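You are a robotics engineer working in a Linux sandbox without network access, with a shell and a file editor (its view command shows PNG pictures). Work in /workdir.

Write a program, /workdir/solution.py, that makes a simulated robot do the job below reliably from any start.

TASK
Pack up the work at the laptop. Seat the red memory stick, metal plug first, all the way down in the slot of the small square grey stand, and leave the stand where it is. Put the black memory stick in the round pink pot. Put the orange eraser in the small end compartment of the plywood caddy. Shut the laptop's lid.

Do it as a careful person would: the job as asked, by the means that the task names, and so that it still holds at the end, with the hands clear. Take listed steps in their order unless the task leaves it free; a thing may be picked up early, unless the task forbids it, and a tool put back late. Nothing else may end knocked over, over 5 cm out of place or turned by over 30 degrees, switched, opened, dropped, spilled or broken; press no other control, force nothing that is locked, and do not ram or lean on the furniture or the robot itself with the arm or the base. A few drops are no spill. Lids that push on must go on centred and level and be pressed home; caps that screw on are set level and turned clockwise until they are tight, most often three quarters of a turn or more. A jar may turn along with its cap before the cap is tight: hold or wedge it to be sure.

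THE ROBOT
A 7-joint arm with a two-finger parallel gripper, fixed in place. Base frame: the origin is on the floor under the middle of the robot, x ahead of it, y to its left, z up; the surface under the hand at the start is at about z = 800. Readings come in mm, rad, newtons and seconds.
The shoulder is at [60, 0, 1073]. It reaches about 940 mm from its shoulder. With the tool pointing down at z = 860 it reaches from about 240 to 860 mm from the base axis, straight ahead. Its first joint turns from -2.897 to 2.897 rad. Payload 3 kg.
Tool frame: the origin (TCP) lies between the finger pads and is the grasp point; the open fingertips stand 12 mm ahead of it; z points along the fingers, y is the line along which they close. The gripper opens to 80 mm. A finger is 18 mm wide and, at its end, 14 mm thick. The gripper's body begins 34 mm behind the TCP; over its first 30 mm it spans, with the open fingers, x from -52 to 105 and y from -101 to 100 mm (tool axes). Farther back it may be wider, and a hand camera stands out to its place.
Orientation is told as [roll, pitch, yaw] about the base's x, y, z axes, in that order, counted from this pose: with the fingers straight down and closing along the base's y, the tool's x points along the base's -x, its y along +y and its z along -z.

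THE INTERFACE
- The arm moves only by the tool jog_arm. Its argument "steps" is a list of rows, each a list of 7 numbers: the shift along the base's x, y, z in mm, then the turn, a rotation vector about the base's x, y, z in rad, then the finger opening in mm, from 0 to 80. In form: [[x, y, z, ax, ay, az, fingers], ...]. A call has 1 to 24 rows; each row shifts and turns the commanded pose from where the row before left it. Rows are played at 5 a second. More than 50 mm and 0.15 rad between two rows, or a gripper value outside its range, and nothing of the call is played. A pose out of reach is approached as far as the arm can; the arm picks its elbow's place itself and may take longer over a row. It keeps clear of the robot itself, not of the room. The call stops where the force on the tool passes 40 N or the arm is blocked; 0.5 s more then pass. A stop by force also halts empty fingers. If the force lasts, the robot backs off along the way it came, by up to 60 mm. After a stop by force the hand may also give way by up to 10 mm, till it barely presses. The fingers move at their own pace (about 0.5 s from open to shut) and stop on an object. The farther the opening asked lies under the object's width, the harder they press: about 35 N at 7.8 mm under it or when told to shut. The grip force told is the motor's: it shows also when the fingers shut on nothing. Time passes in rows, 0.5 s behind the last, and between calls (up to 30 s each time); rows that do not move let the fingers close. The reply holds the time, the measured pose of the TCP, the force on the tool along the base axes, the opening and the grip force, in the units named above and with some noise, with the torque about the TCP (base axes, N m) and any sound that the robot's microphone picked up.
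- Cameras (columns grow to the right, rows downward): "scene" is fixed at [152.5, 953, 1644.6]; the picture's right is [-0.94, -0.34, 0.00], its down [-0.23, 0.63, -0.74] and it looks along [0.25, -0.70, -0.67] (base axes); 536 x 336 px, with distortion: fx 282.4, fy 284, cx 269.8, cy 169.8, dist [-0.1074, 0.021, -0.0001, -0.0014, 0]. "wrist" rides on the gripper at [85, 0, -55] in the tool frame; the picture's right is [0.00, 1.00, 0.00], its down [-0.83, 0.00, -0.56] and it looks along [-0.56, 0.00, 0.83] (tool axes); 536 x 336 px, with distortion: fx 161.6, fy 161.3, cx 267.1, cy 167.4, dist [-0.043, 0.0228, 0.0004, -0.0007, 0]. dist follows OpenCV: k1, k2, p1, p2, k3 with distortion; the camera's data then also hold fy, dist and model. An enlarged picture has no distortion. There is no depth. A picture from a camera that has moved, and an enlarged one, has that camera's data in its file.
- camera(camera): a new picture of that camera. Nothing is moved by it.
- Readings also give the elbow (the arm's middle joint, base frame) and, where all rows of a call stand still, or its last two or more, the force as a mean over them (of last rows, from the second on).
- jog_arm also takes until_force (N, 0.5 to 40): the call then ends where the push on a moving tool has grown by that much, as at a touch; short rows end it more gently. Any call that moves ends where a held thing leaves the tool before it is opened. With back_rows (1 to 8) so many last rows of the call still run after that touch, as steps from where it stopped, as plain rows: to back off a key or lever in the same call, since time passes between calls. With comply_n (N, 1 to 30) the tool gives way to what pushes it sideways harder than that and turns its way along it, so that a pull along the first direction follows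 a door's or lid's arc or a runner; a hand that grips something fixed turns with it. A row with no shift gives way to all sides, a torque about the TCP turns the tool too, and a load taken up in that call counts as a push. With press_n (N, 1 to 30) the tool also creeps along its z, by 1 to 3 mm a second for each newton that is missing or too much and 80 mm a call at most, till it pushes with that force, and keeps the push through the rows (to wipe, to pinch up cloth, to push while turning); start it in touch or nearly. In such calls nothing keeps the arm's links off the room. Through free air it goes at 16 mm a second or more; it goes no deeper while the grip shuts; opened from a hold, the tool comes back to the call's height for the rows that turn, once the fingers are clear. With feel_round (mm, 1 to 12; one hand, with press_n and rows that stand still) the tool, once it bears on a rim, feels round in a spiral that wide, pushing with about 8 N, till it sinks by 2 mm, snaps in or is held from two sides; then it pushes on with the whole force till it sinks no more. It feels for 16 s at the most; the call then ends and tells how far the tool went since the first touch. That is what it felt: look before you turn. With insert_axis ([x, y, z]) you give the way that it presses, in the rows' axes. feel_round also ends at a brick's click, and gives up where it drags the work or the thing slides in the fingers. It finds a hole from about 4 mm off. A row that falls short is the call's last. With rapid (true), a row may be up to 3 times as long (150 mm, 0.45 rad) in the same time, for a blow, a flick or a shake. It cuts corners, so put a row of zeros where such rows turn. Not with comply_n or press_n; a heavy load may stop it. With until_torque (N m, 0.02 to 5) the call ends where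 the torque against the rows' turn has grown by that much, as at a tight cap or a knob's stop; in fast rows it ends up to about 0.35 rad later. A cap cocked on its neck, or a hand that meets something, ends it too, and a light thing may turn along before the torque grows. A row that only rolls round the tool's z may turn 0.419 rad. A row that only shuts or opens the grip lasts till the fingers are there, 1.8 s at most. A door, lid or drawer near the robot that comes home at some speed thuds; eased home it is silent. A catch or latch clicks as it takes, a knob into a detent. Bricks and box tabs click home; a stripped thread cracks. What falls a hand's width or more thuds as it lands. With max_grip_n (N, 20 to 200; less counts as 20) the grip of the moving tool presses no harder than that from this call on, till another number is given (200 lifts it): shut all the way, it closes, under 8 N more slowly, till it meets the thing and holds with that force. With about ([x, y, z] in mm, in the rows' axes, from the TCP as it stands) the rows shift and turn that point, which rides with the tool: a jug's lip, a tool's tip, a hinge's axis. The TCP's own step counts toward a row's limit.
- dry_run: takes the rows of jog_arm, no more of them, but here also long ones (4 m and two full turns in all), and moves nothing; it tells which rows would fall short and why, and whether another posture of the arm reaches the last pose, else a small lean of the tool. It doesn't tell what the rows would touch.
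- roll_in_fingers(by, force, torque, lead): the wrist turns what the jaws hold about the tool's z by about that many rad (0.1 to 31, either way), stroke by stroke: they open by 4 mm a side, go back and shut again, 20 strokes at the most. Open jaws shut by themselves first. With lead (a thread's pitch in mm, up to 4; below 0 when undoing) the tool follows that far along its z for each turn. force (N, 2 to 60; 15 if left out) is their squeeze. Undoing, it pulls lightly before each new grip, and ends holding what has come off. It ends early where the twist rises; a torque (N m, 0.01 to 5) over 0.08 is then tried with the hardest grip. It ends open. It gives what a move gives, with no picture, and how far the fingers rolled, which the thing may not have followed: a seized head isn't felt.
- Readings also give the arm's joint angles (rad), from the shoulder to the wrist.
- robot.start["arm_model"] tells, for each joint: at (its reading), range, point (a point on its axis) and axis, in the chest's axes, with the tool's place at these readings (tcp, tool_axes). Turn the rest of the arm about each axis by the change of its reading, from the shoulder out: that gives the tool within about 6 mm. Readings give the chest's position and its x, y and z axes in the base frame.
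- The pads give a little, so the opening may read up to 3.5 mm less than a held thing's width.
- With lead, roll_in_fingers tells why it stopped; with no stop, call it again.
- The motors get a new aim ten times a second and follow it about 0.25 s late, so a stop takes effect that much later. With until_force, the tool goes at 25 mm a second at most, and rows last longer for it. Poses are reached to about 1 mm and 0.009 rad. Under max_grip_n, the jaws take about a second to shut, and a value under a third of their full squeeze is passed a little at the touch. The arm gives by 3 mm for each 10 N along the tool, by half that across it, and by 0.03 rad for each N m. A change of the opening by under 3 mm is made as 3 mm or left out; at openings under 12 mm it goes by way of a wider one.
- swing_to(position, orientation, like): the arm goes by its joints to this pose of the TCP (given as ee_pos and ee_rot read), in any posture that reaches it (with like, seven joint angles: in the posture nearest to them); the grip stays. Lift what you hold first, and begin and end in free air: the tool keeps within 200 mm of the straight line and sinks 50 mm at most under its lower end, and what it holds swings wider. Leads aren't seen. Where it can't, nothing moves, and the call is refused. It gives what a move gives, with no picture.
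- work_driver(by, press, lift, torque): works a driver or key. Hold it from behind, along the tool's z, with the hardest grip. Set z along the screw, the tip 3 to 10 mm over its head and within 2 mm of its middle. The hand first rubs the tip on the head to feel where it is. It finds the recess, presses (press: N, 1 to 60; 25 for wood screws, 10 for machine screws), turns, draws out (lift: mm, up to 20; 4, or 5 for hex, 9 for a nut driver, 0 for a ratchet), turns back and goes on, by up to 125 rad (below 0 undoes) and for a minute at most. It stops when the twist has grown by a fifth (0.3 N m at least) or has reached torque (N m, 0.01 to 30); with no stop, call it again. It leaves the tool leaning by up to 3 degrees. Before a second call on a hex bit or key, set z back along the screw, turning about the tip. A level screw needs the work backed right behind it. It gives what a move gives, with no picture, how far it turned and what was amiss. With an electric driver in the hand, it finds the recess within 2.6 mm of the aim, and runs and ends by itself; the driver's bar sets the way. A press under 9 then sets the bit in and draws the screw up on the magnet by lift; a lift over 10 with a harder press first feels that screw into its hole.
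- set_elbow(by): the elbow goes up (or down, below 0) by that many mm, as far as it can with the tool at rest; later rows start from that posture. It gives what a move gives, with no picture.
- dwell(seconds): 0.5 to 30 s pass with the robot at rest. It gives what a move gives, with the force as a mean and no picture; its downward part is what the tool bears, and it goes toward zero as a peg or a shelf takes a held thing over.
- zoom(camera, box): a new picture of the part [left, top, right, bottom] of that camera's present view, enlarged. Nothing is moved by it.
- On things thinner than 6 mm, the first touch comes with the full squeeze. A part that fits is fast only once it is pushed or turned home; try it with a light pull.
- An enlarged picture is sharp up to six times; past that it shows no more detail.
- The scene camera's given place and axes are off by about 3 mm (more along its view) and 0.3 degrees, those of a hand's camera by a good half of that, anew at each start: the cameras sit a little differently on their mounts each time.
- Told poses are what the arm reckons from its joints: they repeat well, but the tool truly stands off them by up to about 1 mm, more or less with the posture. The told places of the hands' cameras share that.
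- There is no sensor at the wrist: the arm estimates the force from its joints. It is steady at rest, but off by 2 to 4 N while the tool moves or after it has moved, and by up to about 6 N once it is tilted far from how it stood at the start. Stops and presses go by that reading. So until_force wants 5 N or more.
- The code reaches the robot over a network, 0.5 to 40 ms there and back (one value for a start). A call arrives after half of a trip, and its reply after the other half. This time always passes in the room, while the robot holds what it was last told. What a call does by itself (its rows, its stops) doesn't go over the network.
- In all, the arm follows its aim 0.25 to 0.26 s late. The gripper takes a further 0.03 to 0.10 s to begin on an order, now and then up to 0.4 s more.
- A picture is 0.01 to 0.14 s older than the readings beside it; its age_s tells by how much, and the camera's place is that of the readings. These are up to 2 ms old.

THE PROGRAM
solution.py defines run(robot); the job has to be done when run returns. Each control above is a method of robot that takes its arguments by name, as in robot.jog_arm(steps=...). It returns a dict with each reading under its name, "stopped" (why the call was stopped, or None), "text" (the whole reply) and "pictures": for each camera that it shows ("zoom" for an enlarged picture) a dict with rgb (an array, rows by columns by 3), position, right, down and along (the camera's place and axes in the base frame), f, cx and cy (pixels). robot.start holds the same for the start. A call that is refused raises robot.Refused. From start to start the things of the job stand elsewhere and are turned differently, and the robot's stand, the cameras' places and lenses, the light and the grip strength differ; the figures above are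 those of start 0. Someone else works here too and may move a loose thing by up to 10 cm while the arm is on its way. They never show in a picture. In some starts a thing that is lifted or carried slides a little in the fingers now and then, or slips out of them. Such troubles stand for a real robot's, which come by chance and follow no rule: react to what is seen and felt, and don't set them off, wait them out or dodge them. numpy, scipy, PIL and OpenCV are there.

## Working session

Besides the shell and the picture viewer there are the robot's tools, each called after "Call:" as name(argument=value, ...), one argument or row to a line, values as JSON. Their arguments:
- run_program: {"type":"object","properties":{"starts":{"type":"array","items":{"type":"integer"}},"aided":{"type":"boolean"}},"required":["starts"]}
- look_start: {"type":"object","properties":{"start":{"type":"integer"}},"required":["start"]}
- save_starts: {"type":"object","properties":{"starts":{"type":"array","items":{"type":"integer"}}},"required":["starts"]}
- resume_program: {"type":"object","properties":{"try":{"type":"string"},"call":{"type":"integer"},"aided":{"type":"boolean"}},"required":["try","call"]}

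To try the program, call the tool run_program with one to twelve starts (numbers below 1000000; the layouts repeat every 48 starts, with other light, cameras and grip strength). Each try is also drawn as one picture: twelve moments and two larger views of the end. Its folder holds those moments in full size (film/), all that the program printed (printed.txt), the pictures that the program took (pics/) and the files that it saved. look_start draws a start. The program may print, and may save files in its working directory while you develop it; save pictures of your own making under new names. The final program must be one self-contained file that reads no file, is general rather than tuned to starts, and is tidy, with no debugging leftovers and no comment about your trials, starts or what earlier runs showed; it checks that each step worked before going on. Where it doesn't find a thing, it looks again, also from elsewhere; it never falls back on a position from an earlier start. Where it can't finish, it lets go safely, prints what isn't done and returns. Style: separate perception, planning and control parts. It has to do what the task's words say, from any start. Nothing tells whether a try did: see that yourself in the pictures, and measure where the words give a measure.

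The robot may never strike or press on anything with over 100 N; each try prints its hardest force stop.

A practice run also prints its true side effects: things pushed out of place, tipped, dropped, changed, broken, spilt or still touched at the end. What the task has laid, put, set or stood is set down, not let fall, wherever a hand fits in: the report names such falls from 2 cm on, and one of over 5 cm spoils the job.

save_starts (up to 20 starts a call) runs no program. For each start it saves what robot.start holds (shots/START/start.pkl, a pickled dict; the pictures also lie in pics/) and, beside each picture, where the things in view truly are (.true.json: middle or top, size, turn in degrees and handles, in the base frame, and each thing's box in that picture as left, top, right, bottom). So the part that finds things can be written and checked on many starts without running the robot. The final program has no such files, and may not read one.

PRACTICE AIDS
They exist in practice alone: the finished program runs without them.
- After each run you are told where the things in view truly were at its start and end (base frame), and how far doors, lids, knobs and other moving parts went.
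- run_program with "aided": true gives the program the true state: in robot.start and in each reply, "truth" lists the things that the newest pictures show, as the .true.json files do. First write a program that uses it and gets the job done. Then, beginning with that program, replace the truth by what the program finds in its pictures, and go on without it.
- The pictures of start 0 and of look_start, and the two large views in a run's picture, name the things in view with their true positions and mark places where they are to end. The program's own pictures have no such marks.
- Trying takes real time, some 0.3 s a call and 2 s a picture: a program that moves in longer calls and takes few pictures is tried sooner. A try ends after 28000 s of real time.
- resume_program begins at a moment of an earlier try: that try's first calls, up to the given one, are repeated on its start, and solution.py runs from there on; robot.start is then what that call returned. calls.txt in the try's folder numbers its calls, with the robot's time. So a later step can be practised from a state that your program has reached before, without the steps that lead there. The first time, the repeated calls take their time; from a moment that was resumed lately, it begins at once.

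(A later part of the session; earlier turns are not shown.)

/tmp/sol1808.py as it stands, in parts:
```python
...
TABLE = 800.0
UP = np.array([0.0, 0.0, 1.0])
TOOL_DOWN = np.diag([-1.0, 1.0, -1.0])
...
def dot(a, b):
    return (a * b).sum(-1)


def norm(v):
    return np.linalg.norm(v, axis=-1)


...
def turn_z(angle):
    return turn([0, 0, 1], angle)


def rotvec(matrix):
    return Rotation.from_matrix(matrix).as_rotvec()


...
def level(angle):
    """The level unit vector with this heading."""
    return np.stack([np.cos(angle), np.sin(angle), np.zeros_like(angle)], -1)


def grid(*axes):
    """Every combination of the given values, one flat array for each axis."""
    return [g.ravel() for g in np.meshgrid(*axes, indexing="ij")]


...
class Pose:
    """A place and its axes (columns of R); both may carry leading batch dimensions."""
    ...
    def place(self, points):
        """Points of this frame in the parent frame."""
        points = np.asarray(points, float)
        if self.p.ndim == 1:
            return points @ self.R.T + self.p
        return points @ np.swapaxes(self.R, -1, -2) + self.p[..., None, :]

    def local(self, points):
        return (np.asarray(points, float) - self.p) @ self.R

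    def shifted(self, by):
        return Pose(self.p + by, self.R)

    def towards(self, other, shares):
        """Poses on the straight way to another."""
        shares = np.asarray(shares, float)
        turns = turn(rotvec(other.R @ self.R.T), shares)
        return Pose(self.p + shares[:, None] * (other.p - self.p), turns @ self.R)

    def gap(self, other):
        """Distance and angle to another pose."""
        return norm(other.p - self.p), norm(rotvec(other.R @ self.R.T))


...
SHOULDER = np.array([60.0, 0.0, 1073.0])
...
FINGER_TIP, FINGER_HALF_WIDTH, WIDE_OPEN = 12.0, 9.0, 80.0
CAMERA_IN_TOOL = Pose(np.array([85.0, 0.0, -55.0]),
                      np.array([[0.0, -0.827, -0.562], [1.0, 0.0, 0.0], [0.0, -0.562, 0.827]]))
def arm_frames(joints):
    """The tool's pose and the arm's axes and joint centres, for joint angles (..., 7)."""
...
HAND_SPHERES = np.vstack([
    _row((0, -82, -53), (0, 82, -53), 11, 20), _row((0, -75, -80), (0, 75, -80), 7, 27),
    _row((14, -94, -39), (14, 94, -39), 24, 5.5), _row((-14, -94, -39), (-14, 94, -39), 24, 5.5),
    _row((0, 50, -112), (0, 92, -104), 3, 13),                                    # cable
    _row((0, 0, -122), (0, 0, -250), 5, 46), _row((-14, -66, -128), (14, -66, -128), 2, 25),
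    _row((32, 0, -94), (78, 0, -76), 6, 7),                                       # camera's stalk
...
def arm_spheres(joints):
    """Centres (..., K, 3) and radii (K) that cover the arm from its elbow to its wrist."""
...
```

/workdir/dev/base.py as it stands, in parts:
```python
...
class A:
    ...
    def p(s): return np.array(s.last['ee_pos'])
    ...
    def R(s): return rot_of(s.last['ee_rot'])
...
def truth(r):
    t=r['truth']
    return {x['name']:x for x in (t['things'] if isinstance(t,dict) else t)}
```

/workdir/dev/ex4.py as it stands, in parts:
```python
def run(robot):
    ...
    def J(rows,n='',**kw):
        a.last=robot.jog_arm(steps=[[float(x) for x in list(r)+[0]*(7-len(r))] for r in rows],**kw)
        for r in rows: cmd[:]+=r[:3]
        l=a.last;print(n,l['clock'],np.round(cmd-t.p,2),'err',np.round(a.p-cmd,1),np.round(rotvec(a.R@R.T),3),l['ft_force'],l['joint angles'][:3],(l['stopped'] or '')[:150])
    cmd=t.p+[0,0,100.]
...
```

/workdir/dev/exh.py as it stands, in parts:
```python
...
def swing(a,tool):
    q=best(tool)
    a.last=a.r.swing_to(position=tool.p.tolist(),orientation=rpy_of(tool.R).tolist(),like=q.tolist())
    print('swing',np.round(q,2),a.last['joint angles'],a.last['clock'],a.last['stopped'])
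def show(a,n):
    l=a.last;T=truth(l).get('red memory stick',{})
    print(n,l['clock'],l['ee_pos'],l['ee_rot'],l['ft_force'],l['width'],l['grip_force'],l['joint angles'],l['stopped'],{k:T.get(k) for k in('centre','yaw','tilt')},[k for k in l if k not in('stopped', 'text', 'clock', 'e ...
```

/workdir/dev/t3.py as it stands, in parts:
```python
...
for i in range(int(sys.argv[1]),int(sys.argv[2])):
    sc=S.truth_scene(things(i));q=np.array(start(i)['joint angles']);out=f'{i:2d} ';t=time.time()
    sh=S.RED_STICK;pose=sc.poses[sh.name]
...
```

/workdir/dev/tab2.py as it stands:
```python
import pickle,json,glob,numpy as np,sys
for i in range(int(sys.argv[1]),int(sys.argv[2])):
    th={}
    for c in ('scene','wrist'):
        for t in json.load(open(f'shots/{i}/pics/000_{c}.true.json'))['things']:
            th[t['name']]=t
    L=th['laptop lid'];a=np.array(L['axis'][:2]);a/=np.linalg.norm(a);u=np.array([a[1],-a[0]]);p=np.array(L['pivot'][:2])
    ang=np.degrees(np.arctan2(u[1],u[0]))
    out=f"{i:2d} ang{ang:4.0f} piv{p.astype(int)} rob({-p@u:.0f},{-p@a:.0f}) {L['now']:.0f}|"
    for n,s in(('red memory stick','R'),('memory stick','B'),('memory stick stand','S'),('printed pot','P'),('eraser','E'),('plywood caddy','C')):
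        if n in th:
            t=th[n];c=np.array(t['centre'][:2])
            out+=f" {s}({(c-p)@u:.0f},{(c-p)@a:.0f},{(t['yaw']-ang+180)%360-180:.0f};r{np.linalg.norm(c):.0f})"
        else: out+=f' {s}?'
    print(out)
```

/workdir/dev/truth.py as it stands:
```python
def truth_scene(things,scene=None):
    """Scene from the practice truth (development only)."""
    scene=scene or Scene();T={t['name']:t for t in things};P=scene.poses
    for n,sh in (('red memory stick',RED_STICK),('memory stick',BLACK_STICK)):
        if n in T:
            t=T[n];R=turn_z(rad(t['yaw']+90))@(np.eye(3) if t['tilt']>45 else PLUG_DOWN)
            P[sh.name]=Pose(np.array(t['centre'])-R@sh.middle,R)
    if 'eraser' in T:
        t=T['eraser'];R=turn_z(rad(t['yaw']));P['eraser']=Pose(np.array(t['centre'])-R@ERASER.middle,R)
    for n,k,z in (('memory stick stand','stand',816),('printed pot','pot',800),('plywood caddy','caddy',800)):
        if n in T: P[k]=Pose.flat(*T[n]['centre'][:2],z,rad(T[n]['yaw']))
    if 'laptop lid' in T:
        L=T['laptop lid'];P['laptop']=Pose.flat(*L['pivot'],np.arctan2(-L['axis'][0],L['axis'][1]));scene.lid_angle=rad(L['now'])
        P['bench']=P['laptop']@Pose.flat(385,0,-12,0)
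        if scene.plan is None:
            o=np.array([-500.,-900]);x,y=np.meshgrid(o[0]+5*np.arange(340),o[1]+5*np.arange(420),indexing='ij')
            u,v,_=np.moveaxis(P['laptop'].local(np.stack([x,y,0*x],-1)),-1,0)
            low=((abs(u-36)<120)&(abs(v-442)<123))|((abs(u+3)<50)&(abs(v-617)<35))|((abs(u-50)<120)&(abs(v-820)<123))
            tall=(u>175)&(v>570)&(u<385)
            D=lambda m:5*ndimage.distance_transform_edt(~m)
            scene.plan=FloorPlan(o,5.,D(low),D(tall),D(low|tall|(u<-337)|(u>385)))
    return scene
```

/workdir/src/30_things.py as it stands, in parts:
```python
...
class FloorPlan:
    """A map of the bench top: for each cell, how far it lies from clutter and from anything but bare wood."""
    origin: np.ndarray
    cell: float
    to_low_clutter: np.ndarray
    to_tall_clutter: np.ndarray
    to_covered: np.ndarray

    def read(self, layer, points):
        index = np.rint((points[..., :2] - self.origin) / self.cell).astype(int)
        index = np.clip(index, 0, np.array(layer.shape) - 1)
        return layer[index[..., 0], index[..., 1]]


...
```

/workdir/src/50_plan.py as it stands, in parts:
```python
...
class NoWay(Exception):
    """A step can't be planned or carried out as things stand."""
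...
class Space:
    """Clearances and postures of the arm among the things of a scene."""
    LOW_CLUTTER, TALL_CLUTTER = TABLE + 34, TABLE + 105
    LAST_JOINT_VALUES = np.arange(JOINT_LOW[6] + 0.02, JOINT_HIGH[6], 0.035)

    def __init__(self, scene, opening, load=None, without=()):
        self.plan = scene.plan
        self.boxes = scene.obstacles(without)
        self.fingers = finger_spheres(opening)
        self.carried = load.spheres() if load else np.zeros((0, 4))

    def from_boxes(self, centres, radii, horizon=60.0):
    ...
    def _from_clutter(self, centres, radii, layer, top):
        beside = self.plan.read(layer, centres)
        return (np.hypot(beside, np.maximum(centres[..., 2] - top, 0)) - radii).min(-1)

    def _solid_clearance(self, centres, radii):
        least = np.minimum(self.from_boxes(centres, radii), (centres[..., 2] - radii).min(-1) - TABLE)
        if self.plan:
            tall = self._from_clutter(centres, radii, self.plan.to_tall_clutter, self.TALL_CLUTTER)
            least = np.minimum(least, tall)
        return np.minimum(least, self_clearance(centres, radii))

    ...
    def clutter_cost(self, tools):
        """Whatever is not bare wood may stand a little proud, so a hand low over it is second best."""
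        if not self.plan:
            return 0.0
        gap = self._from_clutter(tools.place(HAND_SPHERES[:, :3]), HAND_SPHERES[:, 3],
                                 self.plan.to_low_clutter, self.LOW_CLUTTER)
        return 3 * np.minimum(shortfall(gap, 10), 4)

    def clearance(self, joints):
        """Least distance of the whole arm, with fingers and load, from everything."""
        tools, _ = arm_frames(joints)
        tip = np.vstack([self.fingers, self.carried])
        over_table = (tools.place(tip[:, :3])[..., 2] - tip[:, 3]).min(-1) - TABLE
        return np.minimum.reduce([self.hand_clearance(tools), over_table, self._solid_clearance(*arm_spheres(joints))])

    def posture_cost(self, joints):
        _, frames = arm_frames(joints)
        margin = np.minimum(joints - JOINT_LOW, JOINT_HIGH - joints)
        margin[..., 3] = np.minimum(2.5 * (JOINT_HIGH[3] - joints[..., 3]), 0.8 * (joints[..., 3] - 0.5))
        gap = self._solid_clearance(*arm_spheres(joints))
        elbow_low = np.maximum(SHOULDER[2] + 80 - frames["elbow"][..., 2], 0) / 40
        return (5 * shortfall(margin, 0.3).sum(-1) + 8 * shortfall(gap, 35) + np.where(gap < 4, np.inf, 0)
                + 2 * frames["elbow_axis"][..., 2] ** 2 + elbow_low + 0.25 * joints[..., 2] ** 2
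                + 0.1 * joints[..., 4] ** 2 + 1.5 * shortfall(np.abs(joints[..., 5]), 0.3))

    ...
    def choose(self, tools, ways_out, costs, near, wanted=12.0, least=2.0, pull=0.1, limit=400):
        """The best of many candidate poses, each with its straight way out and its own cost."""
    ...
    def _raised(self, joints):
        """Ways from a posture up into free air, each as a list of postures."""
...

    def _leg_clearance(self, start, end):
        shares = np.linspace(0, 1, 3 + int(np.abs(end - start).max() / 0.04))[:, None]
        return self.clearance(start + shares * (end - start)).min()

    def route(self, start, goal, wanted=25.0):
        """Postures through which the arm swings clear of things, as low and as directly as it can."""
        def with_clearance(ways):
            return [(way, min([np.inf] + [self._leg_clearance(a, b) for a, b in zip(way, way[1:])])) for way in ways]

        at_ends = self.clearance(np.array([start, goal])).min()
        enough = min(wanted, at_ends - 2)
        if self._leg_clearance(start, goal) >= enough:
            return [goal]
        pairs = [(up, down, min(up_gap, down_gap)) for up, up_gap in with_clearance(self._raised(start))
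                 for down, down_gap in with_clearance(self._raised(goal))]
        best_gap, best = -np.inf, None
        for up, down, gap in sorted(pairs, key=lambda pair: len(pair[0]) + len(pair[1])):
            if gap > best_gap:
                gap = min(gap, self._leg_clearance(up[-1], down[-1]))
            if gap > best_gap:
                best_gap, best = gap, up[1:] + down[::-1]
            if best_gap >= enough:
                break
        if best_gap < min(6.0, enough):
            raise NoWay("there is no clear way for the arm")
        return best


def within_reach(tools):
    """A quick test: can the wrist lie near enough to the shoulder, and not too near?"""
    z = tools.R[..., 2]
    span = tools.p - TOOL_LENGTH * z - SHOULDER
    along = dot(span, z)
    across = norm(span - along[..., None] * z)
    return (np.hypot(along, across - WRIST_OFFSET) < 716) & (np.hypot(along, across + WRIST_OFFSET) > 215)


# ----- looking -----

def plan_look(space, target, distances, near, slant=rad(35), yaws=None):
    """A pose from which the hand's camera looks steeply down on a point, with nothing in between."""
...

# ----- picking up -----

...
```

View /workdir/view/a.png

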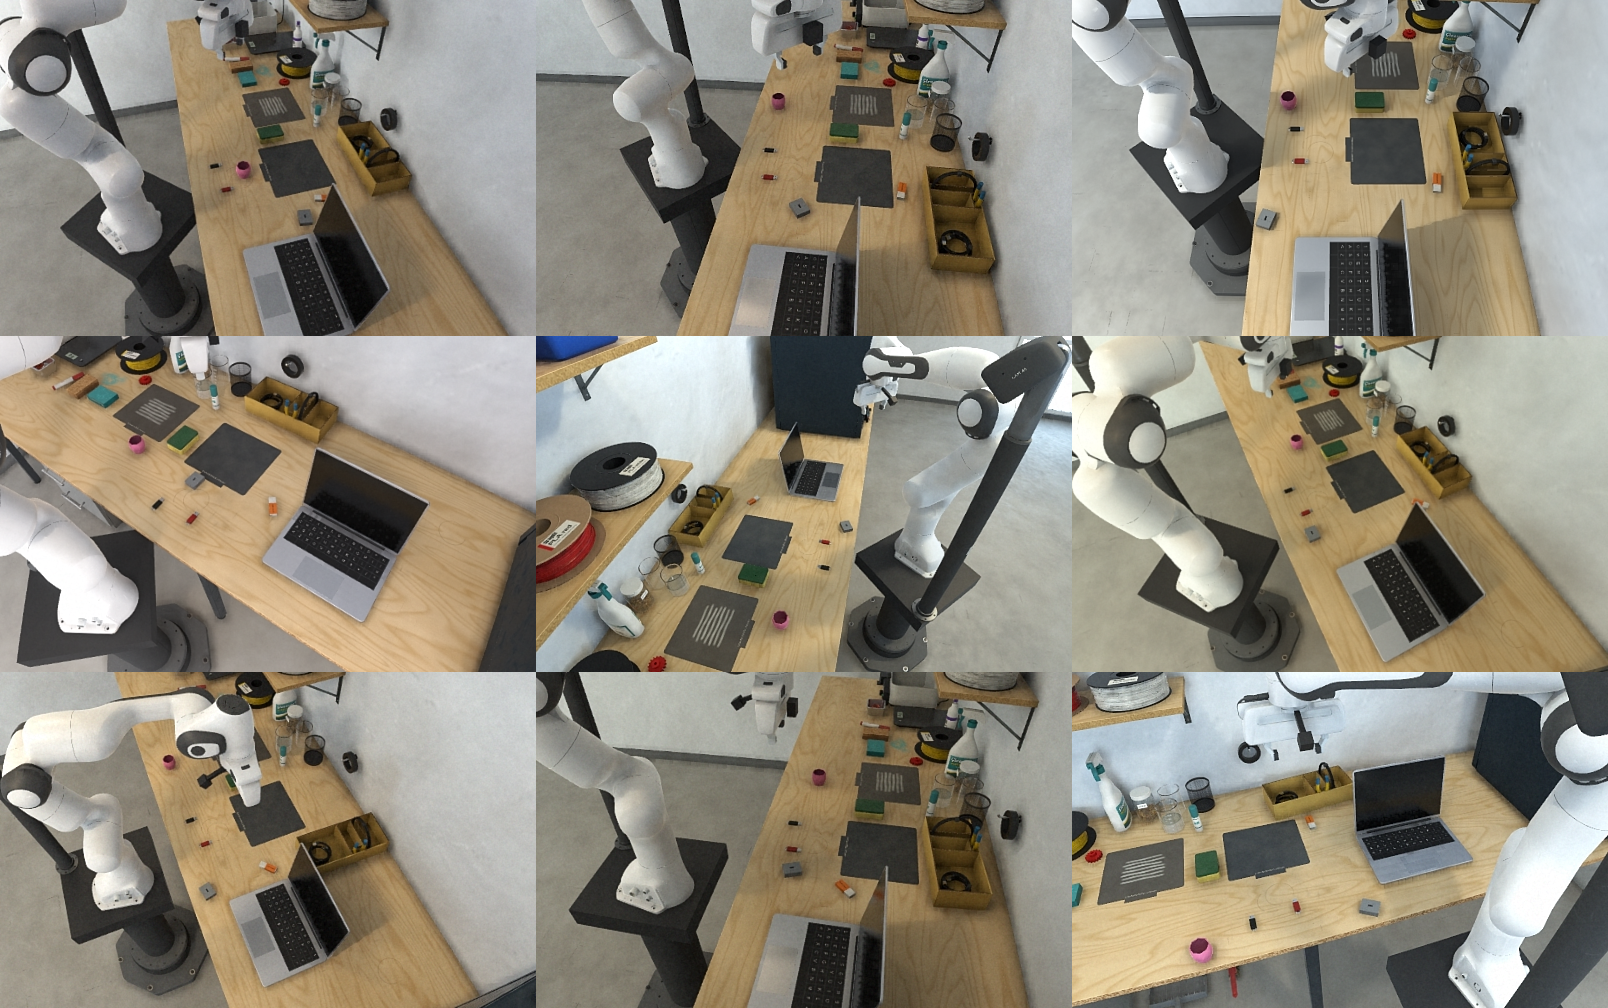

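```bash
cd /workdir && cat > src/40_view.py <<'E'


# ======================================================================================
# Perception: pictures
# ======================================================================================

@dataclass
class Lens:
    focal: np.ndarray
    centre: np.ndarray
    distortion: tuple
    size: tuple

    @staticmethod
    def of(picture):
        rows, columns, _ = picture["rgb"].shape
        return Lens(np.array([picture["f"], picture.get("fy", picture["f"])], float),
                    np.array([picture["cx"], picture["cy"]], float),
                    tuple(picture.get("dist", (0, 0))[:2]), (columns, rows))

    def _stretch(self, slopes):
        k1, k2 = self.distortion
        r2 = np.minimum(dot(slopes, slopes), 6.0)[..., None]
        return 1 + k1 * r2 + k2 * r2 ** 2

    def pixels(self, points):
        """Where points of the camera's frame show; far outside the picture for those behind it."""
        slopes = points[..., :2] / np.maximum(points[..., 2:], 1e-3)
        return self.centre + self.focal * slopes * self._stretch(slopes)

    def rays(self, pixels):
        slopes = seen = (np.asarray(pixels, float) - self.centre) / self.focal
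        for _ in range(12 if any(self.distortion) else 0):
            slopes = seen / self._stretch(slopes)
        return np.concatenate([slopes, np.ones_like(slopes[..., :1])], -1)

    def shows(self, pixels, margin=0):
        return ((pixels >= margin) & (pixels <= np.array(self.size) - 1 - margin)).all(-1)

    def window(self, point, radius):
        """The part of the picture to enlarge so that it shows this much round a point of the camera's frame."""
        around = self.pixels(point + radius * np.vstack([np.eye(3), -np.eye(3)]))
        size = np.array(self.size, float)
        extent = size * np.clip((np.ptp(around, axis=0) / size).max(), 1 / 6, 1)
        corner = np.clip(around.mean(0) - extent / 2, 0, size - extent)
        return np.r_[corner, corner + extent]


class View:
    """One picture with its camera, and the tool's pose if the hand's camera took it."""

    def __init__(self, picture, tool=None, opening=WIDE_OPEN):
        self.rgb = picture["rgb"]
        self.lens = Lens.of(picture)
        axes = np.array([picture[k] for k in ("right", "down", "along")], float).T
        self.camera = Pose(np.array(picture["position"], float), Rotation.from_matrix(axes).as_matrix())
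        self.tool, self.opening = tool, opening

    def pixels(self, points):
        return self.lens.pixels(self.camera.local(points))

    def shows(self, points, margin=0):
        return self.lens.shows(self.pixels(points), margin)

    def on_level(self, pixels, height):
        """The points at this height that these pixels show."""
        rays = self.lens.rays(pixels) @ self.camera.R.T
        return self.camera.p + rays * ((height - self.camera.p[2]) / np.minimum(rays[..., 2], -0.02))[..., None]

    def scale(self, point):
        """Pixels for each mm at this point."""
        return self.lens.focal[0] / max(self.camera.local(point)[2], 1.0)
E
cat > src/60_arm.py <<'E'


# ======================================================================================
# Control
# ======================================================================================

class Arm:
    """The robot's controls. It keeps track of the commanded pose, from which all rows are counted."""
    ROWS_IN_CALL, TURN_IN_ROW, TURN_IN_SWING = 24, 0.1, 0.9

    def __init__(self, robot):
        self.robot = robot
        self._read(robot.start)
        self.aim, self.opening = self.tool, self.width
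        self.lens = Lens.of(robot.start["pictures"]["wrist"])

    def _read(self, reply):
        attitude = Rotation.from_euler("xyz", reply["ee_rot"]).as_matrix() @ TOOL_DOWN
        self.tool = Pose(np.array(reply["ee_pos"], float), attitude)
        self.joints = np.array(reply["joint angles"], float)
        self.force = np.array(reply.get("mean force", reply["ft_force"]), float)
        self.width = float(reply["width"])

    def _call(self, control, **arguments):
        try:
            reply = getattr(self.robot, control)(**arguments)
        except self.robot.Refused as refusal:
            raise NoWay(f"the robot refused to move ({refusal})")
        if "ee_pos" in reply:
            self._read(reply)
        return reply

    def follow(self, path, **options):
        """Plays one row for each pose of the path. Tells whether the tool got to its end."""
        for begin in range(0, len(path.p), self.ROWS_IN_CALL):
            part = path[begin:begin + self.ROWS_IN_CALL]
            places, attitudes = np.vstack([self.aim.p, part.p]), np.concatenate([self.aim.R[None], part.R])
            turns = rotvec(attitudes[1:] @ np.swapaxes(attitudes[:-1], 1, 2))
            rows = np.c_[np.diff(places, axis=0), turns, np.full(len(turns), self.opening)]
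            reply = self._call("jog_arm", steps=rows.tolist(), **options)
            if reply["stopped"]:
                on_line = "on the row's line" in reply["stopped"]
                self.aim = nearest_on(Pose(places, attitudes), self.tool.p) if on_line else self.tool
                return False
            self.aim = part[-1]
        return True

    def line(self, goal, step=15.0, **options):
        """Goes straight to a pose. Tells whether the tool got there."""
        distance, angle = self.aim.gap(goal)
        rows = int(np.ceil(max(distance / step, angle / self.TURN_IN_ROW, 1)))
        return self.follow(self.aim.towards(goal, np.arange(1, rows + 1) / rows), **options)

    def shift(self, by, step=15.0, **options):
        return self.line(self.aim.shifted(by), step, **options)

    def rest(self, rows=2):
        self.follow(self.aim.towards(self.aim, np.zeros(rows)))

    def set_opening(self, opening):
        if abs(opening - self.opening) > 0.5:
            self.opening = float(opening)
            self.rest(3)

    def swing(self, goal):
        """Goes to a posture on the straight way between the joint angles."""
        start = self.joints
        parts = int(np.ceil(np.abs(goal - start).max() / self.TURN_IN_SWING))
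        for share in np.arange(1, parts + 1) / max(parts, 1):
            joints = start + share * (goal - start)
            tool, _ = arm_frames(joints)
            angles = Rotation.from_matrix(tool.R @ TOOL_DOWN).as_euler("xyz")
            reply = self._call("swing_to", position=tool.p.tolist(), orientation=angles.tolist(), like=joints.tolist())
            self.aim = self.tool if reply["stopped"] else tool
            if reply["stopped"]:
                raise NoWay("the arm was stopped on its way")

    def photo(self, camera="wrist"):
        picture = self._call("camera", camera=camera)["pictures"][camera]
        return View(picture, self.tool, self.width) if camera == "wrist" else View(picture)

    def close_up(self, point, radius):
        """An enlarged picture from the hand's camera that shows this much round a point."""
        box = self.lens.window((self.tool @ CAMERA_IN_TOOL).local(point), radius)
        picture = self._call("zoom", camera="wrist", box=box.tolist())["pictures"]["zoom"]
        return View(picture, self.tool, self.width)


def nearest_on(path, point):
    """The pose on a path that lies nearest to a point."""
    steps = np.diff(path.p, axis=0)
    shares = np.clip(dot(point - path.p[:-1], steps) / np.maximum(dot(steps, steps), 1e-9), 0, 1)
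    k = norm(path.p[:-1] + shares[:, None] * steps - point).argmin()
    return path[k].towards(path[k + 1], shares[k:k + 1])[0]
E
python3 - <<'E'
import re
s=open('/workdir/src/50_plan.py').read()
old=s[s.index('    def clearance(self, joints):'):s.index('    def posture_cost')]
new='''    def clearance(self, joints):
        """Least distance of the whole arm, with fingers and load, from everything."""
        tools, _ = arm_frames(joints)
        hand = np.vstack([HAND_SPHERES, self.fingers, self.carried])
        centres = tools.place(hand[:, :3])
        least = np.minimum(self._solid_clearance(centres, hand[:, 3]), self._solid_clearance(*arm_spheres(joints)))
        if self.plan:
            least = np.minimum(least, self._from_clutter(centres, hand[:, 3], *self.plan.layers[0]))
        return least

'''
s=s.replace(old,new)
s=s.replace('''    LOW_CLUTTER, TALL_CLUTTER = TABLE + 34, TABLE + 105
''','')
s=s.replace('''        if self.plan:
            tall = self._from_clutter(centres, radii, self.plan.to_tall_clutter, self.TALL_CLUTTER)
            least = np.minimum(least, tall)
''','''        for layer in self.plan.layers[1:] if self.plan else ():
            least = np.minimum(least, self._from_clutter(centres, radii, *layer))
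''')
s=s.replace('''        """Whatever is not bare wood may stand a little proud, so a hand low over it is second best."""''','''        """The height of low clutter is only roughly known, so a hand close over it is second best."""''')
s=s.replace('''        gap = self._from_clutter(tools.place(HAND_SPHERES[:, :3]), HAND_SPHERES[:, 3],
                                 self.plan.to_low_clutter, self.LOW_CLUTTER)
''','''        gap = self._from_clutter(tools.place(HAND_SPHERES[:, :3]), HAND_SPHERES[:, 3], *self.plan.layers[0])
''')
old=s[s.index('    def _leg_clearance'):s.index('def within_reach')]
new='''    def route(self, start, goal, wanted=25.0):
        """Postures through which the arm swings clear of things, as low and as directly as it can."""
        ends = np.array([start, goal])
        places, gaps = arm_frames(ends)[0].p, self.clearance(ends)

        def slack(a, b):
            """By how much a leg keeps more than its due distance, which is less near the route's ends."""
            joints = a + np.linspace(0, 1, 3 + int(np.abs(b - a).max() / 0.04))[:, None] * (b - a)
            from_ends = norm(arm_frames(joints)[0].p[:, None] - places)
            return (self.clearance(joints) - np.minimum(wanted, (gaps - 3 + 0.2 * from_ends).min(1))).min()

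        def with_slack(ways):
            return [(way, min([np.inf] + [slack(a, b) for a, b in zip(way, way[1:])])) for way in ways]

        best_slack, best = slack(start, goal), [goal]
        if best_slack >= 0:
            return best
        pairs = [(up, down, min(up_slack, down_slack)) for down, down_slack in with_slack(self._raised(goal))
                 for up, up_slack in ways_up] if (ways_up := with_slack(self._raised(start))) else []
        for up, down, spare in sorted(pairs, key=lambda pair: len(pair[0]) + len(pair[1])):
            if spare > best_slack:
                spare = min(spare, slack(up[-1], down[-1]))
            if spare > best_slack:
                best_slack, best = spare, up[1:] + down[::-1]
            if best_slack >= 0:
                break
        if best_slack < -0.6 * min(wanted, max(gaps.min(), 5)):
            raise NoWay("there is no clear way for the arm")
        way = [start] + best
        for k in range(len(way) - 2, 0, -1):
            if slack(way[k - 1], way[k + 1]) >= min(best_slack, 0):
                del way[k]
        return way[1:]


'''
new=new.replace('''        pairs = [(up, down, min(up_slack, down_slack)) for down, down_slack in with_slack(self._raised(goal))
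                 for up, up_slack in ways_up] if (ways_up := with_slack(self._raised(start))) else []
''','''        ups, downs = with_slack(self._raised(start)), with_slack(self._raised(goal))
        pairs = [(up, down, min(up_slack, down_slack)) for up, up_slack in ups for down, down_slack in downs]
''')
s=s.replace(old,new)
s=s.replace('''# ----- picking up -----''','''def plan_survey(space, azimuth, near):
    """A pose high over the bench from which the hand's camera takes in the part that lies this way."""
    radius, height = grid([400, 440, 360], [1150, 1200])
    places = SHOULDER * [1, 1, 0] + radius[:, None] * level(azimuth) + height[:, None] * UP
    tools = Pose(places - 40 * level(azimuth), np.broadcast_to(turn_z(azimuth) @ TOOL_DOWN, (len(places), 3, 3)))
    return space.choose(tools, np.zeros(3), np.arange(len(places)), near, wanted=50, least=30)


# ----- picking up -----''')
open('/workdir/src/50_plan.py','w').write(s)
s=open('/workdir/src/30_things.py').read()
old=s[s.index('    """A map of the bench top'):s.index('    def read(')]
new='''    """Maps of the bench top that tell for each cell how far it lies from something."""
    origin: np.ndarray
    cell: float
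    to_covered: np.ndarray      # from anything but bare wood
    layers: list                # (from clutter of a kind, the height of that kind's top), the lowest kind first

'''
s=s.replace(old,new)
open('/workdir/src/30_things.py','w').write(s)
s=open('/workdir/dev/truth.py').read()
s=s.replace('''            low=((abs(u-36)<120)&(abs(v-442)<123))|((abs(u+3)<50)&(abs(v-617)<35))|((abs(u-50)<120)&(abs(v-820)<123))
''','''            flat=((abs(u-36)<120)&(abs(v-442)<123))|((abs(u-50)<120)&(abs(v-820)<123));low=((abs(u+3)<50)&(abs(v-617)<35))
''')
s=s.replace("FloorPlan(o,5.,D(low),D(tall),D(low|tall|(u<-337)|(u>385)))","FloorPlan(o,5.,D(flat|low|tall|(u<-337)|(u>385)),[(D(low),838.),(D(tall),905.),(D((v<-450)&(u>-250)),1400.)])")
open('/workdir/dev/truth.py','w').write(s)
E
python3 dev/tab2.py 0 40 | cut -c1-200
```

```text
 0 ang  -0 piv[562 -87] rob(-562,87) 100| R(-216,397,-90;r465) B(-236,517,-90;r540) S(-211,243,12;r384) P(-255,676,-47;r664) E(102,261,13;r686) C(276,250,-88;r854)
 1 ang  45 piv[671 125] rob(-563,386) 100| R(-216,396,-90;r347) B(-237,517,-90;r351) S(-3,214,81;r586) P(-145,452,173;r423) E(84,271,163;r657) C(310,387,-90;r873)
 2 ang  45 piv[742  54] rob(-563,486) 100| R(-217,397,-90;r357) B(-237,517,-90;r327) S(-110,286,125;r495) P(-249,765,23;r420) E(176,383,-100;r746) C(306,282,89;r893)
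 3 ang  45 piv[706  89] rob(-562,436) 100| R(-216,396,-90;r348) B(-236,516,-90;r336) S(-298,205,72;r351) P(-263,617,4;r349) E(181,321,-97;r752) C(312,387,-90;r875)
 4 ang  45 piv[742  54] rob(-563,486) 100| R(-217,397,-90;r357) B(-237,517,-90;r327) S(-129,242,148;r498) P(-140,693,-83;r471) E(202,232,-72;r806) C(310,387,-90;r879)
 5 ang  45 piv[742  54] rob(-563,486) 100| R(-217,397,-90;r357) B(-237,517,-90;r327) S(-108,477,177;r455) P(-108,728,-166;r515) E(-52,223,37;r574) C(310,387,-90;r879)
 6 ang  45 piv[706  89] rob(-562,436) 100| R(-216,396,-90;r348) B(-236,516,-90;r336) S(99,264,-126;r683) P(-105,810,-130;r591) E(-27,294,174;r554) C(256,293,93;r831)
 7 ang  45 piv[671 195] rob(-612,337) 100| R(-216,396,-90;r400) B(-236,516,-90;r417) S(-286,296,118;r328) P(-143,757,116;r630) E(148,230,-120;r768) C(311,386,-90;r925)
 8 ang  45 piv[671 195] rob(-612,337) 100| R(-216,397,-90;r401) B(-237,517,-90;r417) S(-231,306,90;r382) P(-122,721,-30;r623) E(170,250,-50;r787) C(311,387,-90;r925)
 9 ang  45 piv[777  18] rob(-562,537) 100| R(-216,397,-90;r374) B(-236,516,-90;r327) S(-129,331,-111;r480) P(-239,791,50;r411) E(-156,230,103;r509) C(312,387,-90;r887)
10 ang  45 piv[812  54] rob(-612,536) 100| R(-216,396,-90;r420) B(-236,516,-90;r377) S(-304,246,-125;r423) P(-215,611,177;r404) E(98,272,162;r758) C(253,369,-88;r881)
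11 ang  -0 piv[ 562 -386] rob(-562,386) 100| R(-216,396,-90;r346) B(-236,516,-90;r351) S(-269,213,-77;r340) P(-233,810,-108;r537) E(-44,219,131;r544) C(227,187,-2;r814)
12 ang  45 piv[671 266] rob(-663,286) 100| R(-216,396,-90;r459) B(-236,516,-90;r484) S(-308,195,14;r366) P(-123,465,-1;r568) E(62,270,43;r725) C(250,349,101;r915)
13 ang  -0 piv[ 562 -187] rob(-562,187) 100| R(-216,397,-90;r405) B(-236,517,-90;r464) S(-165,304,-149;r414) P(-273,579,-177;r487) E(215,181,-73;r777) C(312,387,-90;r897)
14 ang  -0 piv[ 562 -187] rob(-562,187) 100| R(-216,397,-90;r405) B(-236,517,-90;r464) S(-171,502,94;r502) P(-264,809,-62;r690) E(179,223,178;r742) C(312,387,-90;r897)
15 ang  90 piv[536 612] rob(-612,536) 100| R(-216,396,-90;r420) B(-236,516,-90;r377) S(-298,376,-46;r352) P(-127,414,158;r500) E(-117,202,-65;r597) C(272,387,95;r896)
16 ang  -0 piv[ 612 -136] rob(-612,136) 100| R(-216,396,-90;r474) B(-236,516,-90;r535) S(-188,228,32;r434) P(-212,671,135;r668) E(105,205,159;r720) C(278,319,-87;r909)
17 ang  -0 piv[ 562 -187] rob(-562,187) 100| R(-216,397,-90;r405) B(-236,517,-90;r464) S(26,275,90;r595) P(-116,709,78;r687) E(204,383,109;r791) C(312,387,-90;r897)
18 ang  -0 piv[ 562 -186] rob(-562,186) 100| R(-216,396,-90;r405) B(-236,516,-90;r464) S(-253,341,133;r346) P(-307,628,-102;r510) E(-164,191,-176;r398) C(311,386,-90;r896)
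19 ang  45 piv[671 195] rob(-612,337) 100| R(-216,396,-90;r400) B(-236,516,-90;r417) S(-81,200,159;r548) P(-147,626,-157;r548) E(-124,311,25;r489) C(303,387,-96;r916)
20 ang  -0 piv[ 612 -236] rob(-612,236) 100| R(-216,396,-90;r427) B(-236,516,-90;r469) S(-201,311,-158;r418) P(-191,761,-37;r673) E(-47,267,-44;r566) C(246,401,94;r874)
21 ang  45 piv[742  54] rob(-563,486) 100| R(-217,397,-90;r357) B(-237,517,-90;r327) S(-240,228,-97;r414) P(-111,490,175;r452) E(-128,221,-67;r509) C(288,248,-90;r883)
22 ang  -0 piv[ 562 -187] rob(-562,187) 100| R(-216,397,-90;r405) B(-236,517,-90;r464) S(-130,225,67;r434) P(-133,661,61;r639) E(261,202,-11;r823) C(312,387,-90;r897)
23 ang  45 piv[706  89] rob(-562,436) 100| R(-216,396,-90;r348) B(-236,516,-90;r336) S(-275,206,-55;r368) P(-243,455,-23;r319) E(45,208,25;r649) C(267,385,89;r830)
24 ang  45 piv[671 195] rob(-612,337) 100| R(-216,397,-90;r401) B(-237,517,-90;r417) S(-159,214,25;r469) P(-172,732,128;r592) E(-38,233,78;r583) C(281,247,80;r898)
25 ang  45 piv[671 195] rob(-612,337) 100| R(-216,397,-90;r401) B(-237,517,-90;r417) S(-92,214,-20;r535) P(-291,593,179;r411) E(-120,349,86;r492) C(272,312,82;r885)
26 ang  -0 piv[ 612 -136] rob(-612,136) 100| R(-216,396,-90;r474) B(-236,516,-90;r535) S(-122,217,-172;r497) P(-286,785,11;r726) E(104,232,18;r722) C(279,385,-99;r925)
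27 ang  -0 piv[562  14] rob(-562,-14) 100| R(-216,396,-90;r536) B(-236,516,-90;r622) S(-283,211,-122;r358) P(-294,646,93;r712) E(111,273,-178;r732) C(249,243,-83;r851)
28 ang  45 piv[742  54] rob(-563,486) 100| R(-217,397,-90;r357) B(-237,517,-90;r327) S(-192,231,6;r451) P(-147,747,12;r490) E(15,243,-8;r627) C(310,387,-90;r879)
29 ang  45 piv[671 195] rob(-612,337) 100| R(-216,397,-90;r401) B(-237,517,-90;r417) S(-125,349,9;r487) P(-284,619,126;r433) E(95,256,-1;r712) C(266,345,-75;r878)
30 ang  -0 piv[ 612 -437] rob(-612,437) 100| R(-216,397,-90;r398) B(-236,517,-90;r384) S(-294,420,157;r318) P(-124,478,-34;r490) E(200,219,-104;r841) C(311,387,-90;r924)
31 ang  -0 piv[ 612 -487] rob(-612,487) 100| R(-216,397,-90;r406) B(-236,517,-90;r377) S(-289,251,106;r400) P(-211,458,5;r402) E(-134,224,159;r546) C(235,278,-93;r872)
32 ang  45 piv[742 124] rob(-612,437) 100| R(-216,397,-90;r398) B(-237,517,-90;r384) S(-208,307,16;r425) P(-103,667,-42;r559) E(-35,239,-157;r610) C(311,387,-90;r925)
33 ang  45 piv[671 195] rob(-612,337) 100| R(-216,396,-90;r400) B(-236,516,-90;r417) S(-293,299,141;r321) P(-138,428,-18;r483) E(59,264,-82;r675) C(276,352,106;r888)
34 ang  45 piv[812  54] rob(-612,536) 100| R(-216,396,-90;r420) B(-236,516,-90;r377) S(49,218,-50;r733) P(-158,668,-97;r473) E(-130,221,-8;r576) C(267,378,104;r893)
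35 ang  45 piv[777  89] rob(-612,486) 100| R(-216,397,-90;r407) B(-236,516,-90;r377) S(-81,279,-71;r570) P(-124,503,35;r489) E(11,223,-173;r676) C(269,399,-109;r885)
36 ang  45 piv[742 124] rob(-612,437) 100| R(-216,397,-90;r398) B(-237,517,-90;r384) S(-276,246,-69;r387) P(-154,788,-149;r577) E(-134,389,59;r480) C(250,290,95;r875)
37 ang  45 piv[671 195] rob(-612,337) 100| R(-216,397,-90;r401) B(-237,517,-90;r417) S(-231,197,103;r406) P(-256,631,64;r462) E(-166,337,-38;r446) C(259,334,-100;r871)
38 ang  45 piv[529 337] rob(-612,136) 100| R(-216,396,-90;r474) B(-236,516,-90;r535) S(-295,206,7;r325) P(-305,433,138;r427) E(130,239,-6;r750) C(291,409,-89;r944)
39 ang  45 piv[812  54] rob(-612,536) 100| R(-216,396,-90;r420) B(-236,516,-90;r377) S(-276,298,-90;r412) P(-256,591,135;r361) E(-52,270,-26;r620) C(281,334,90;r916)
```

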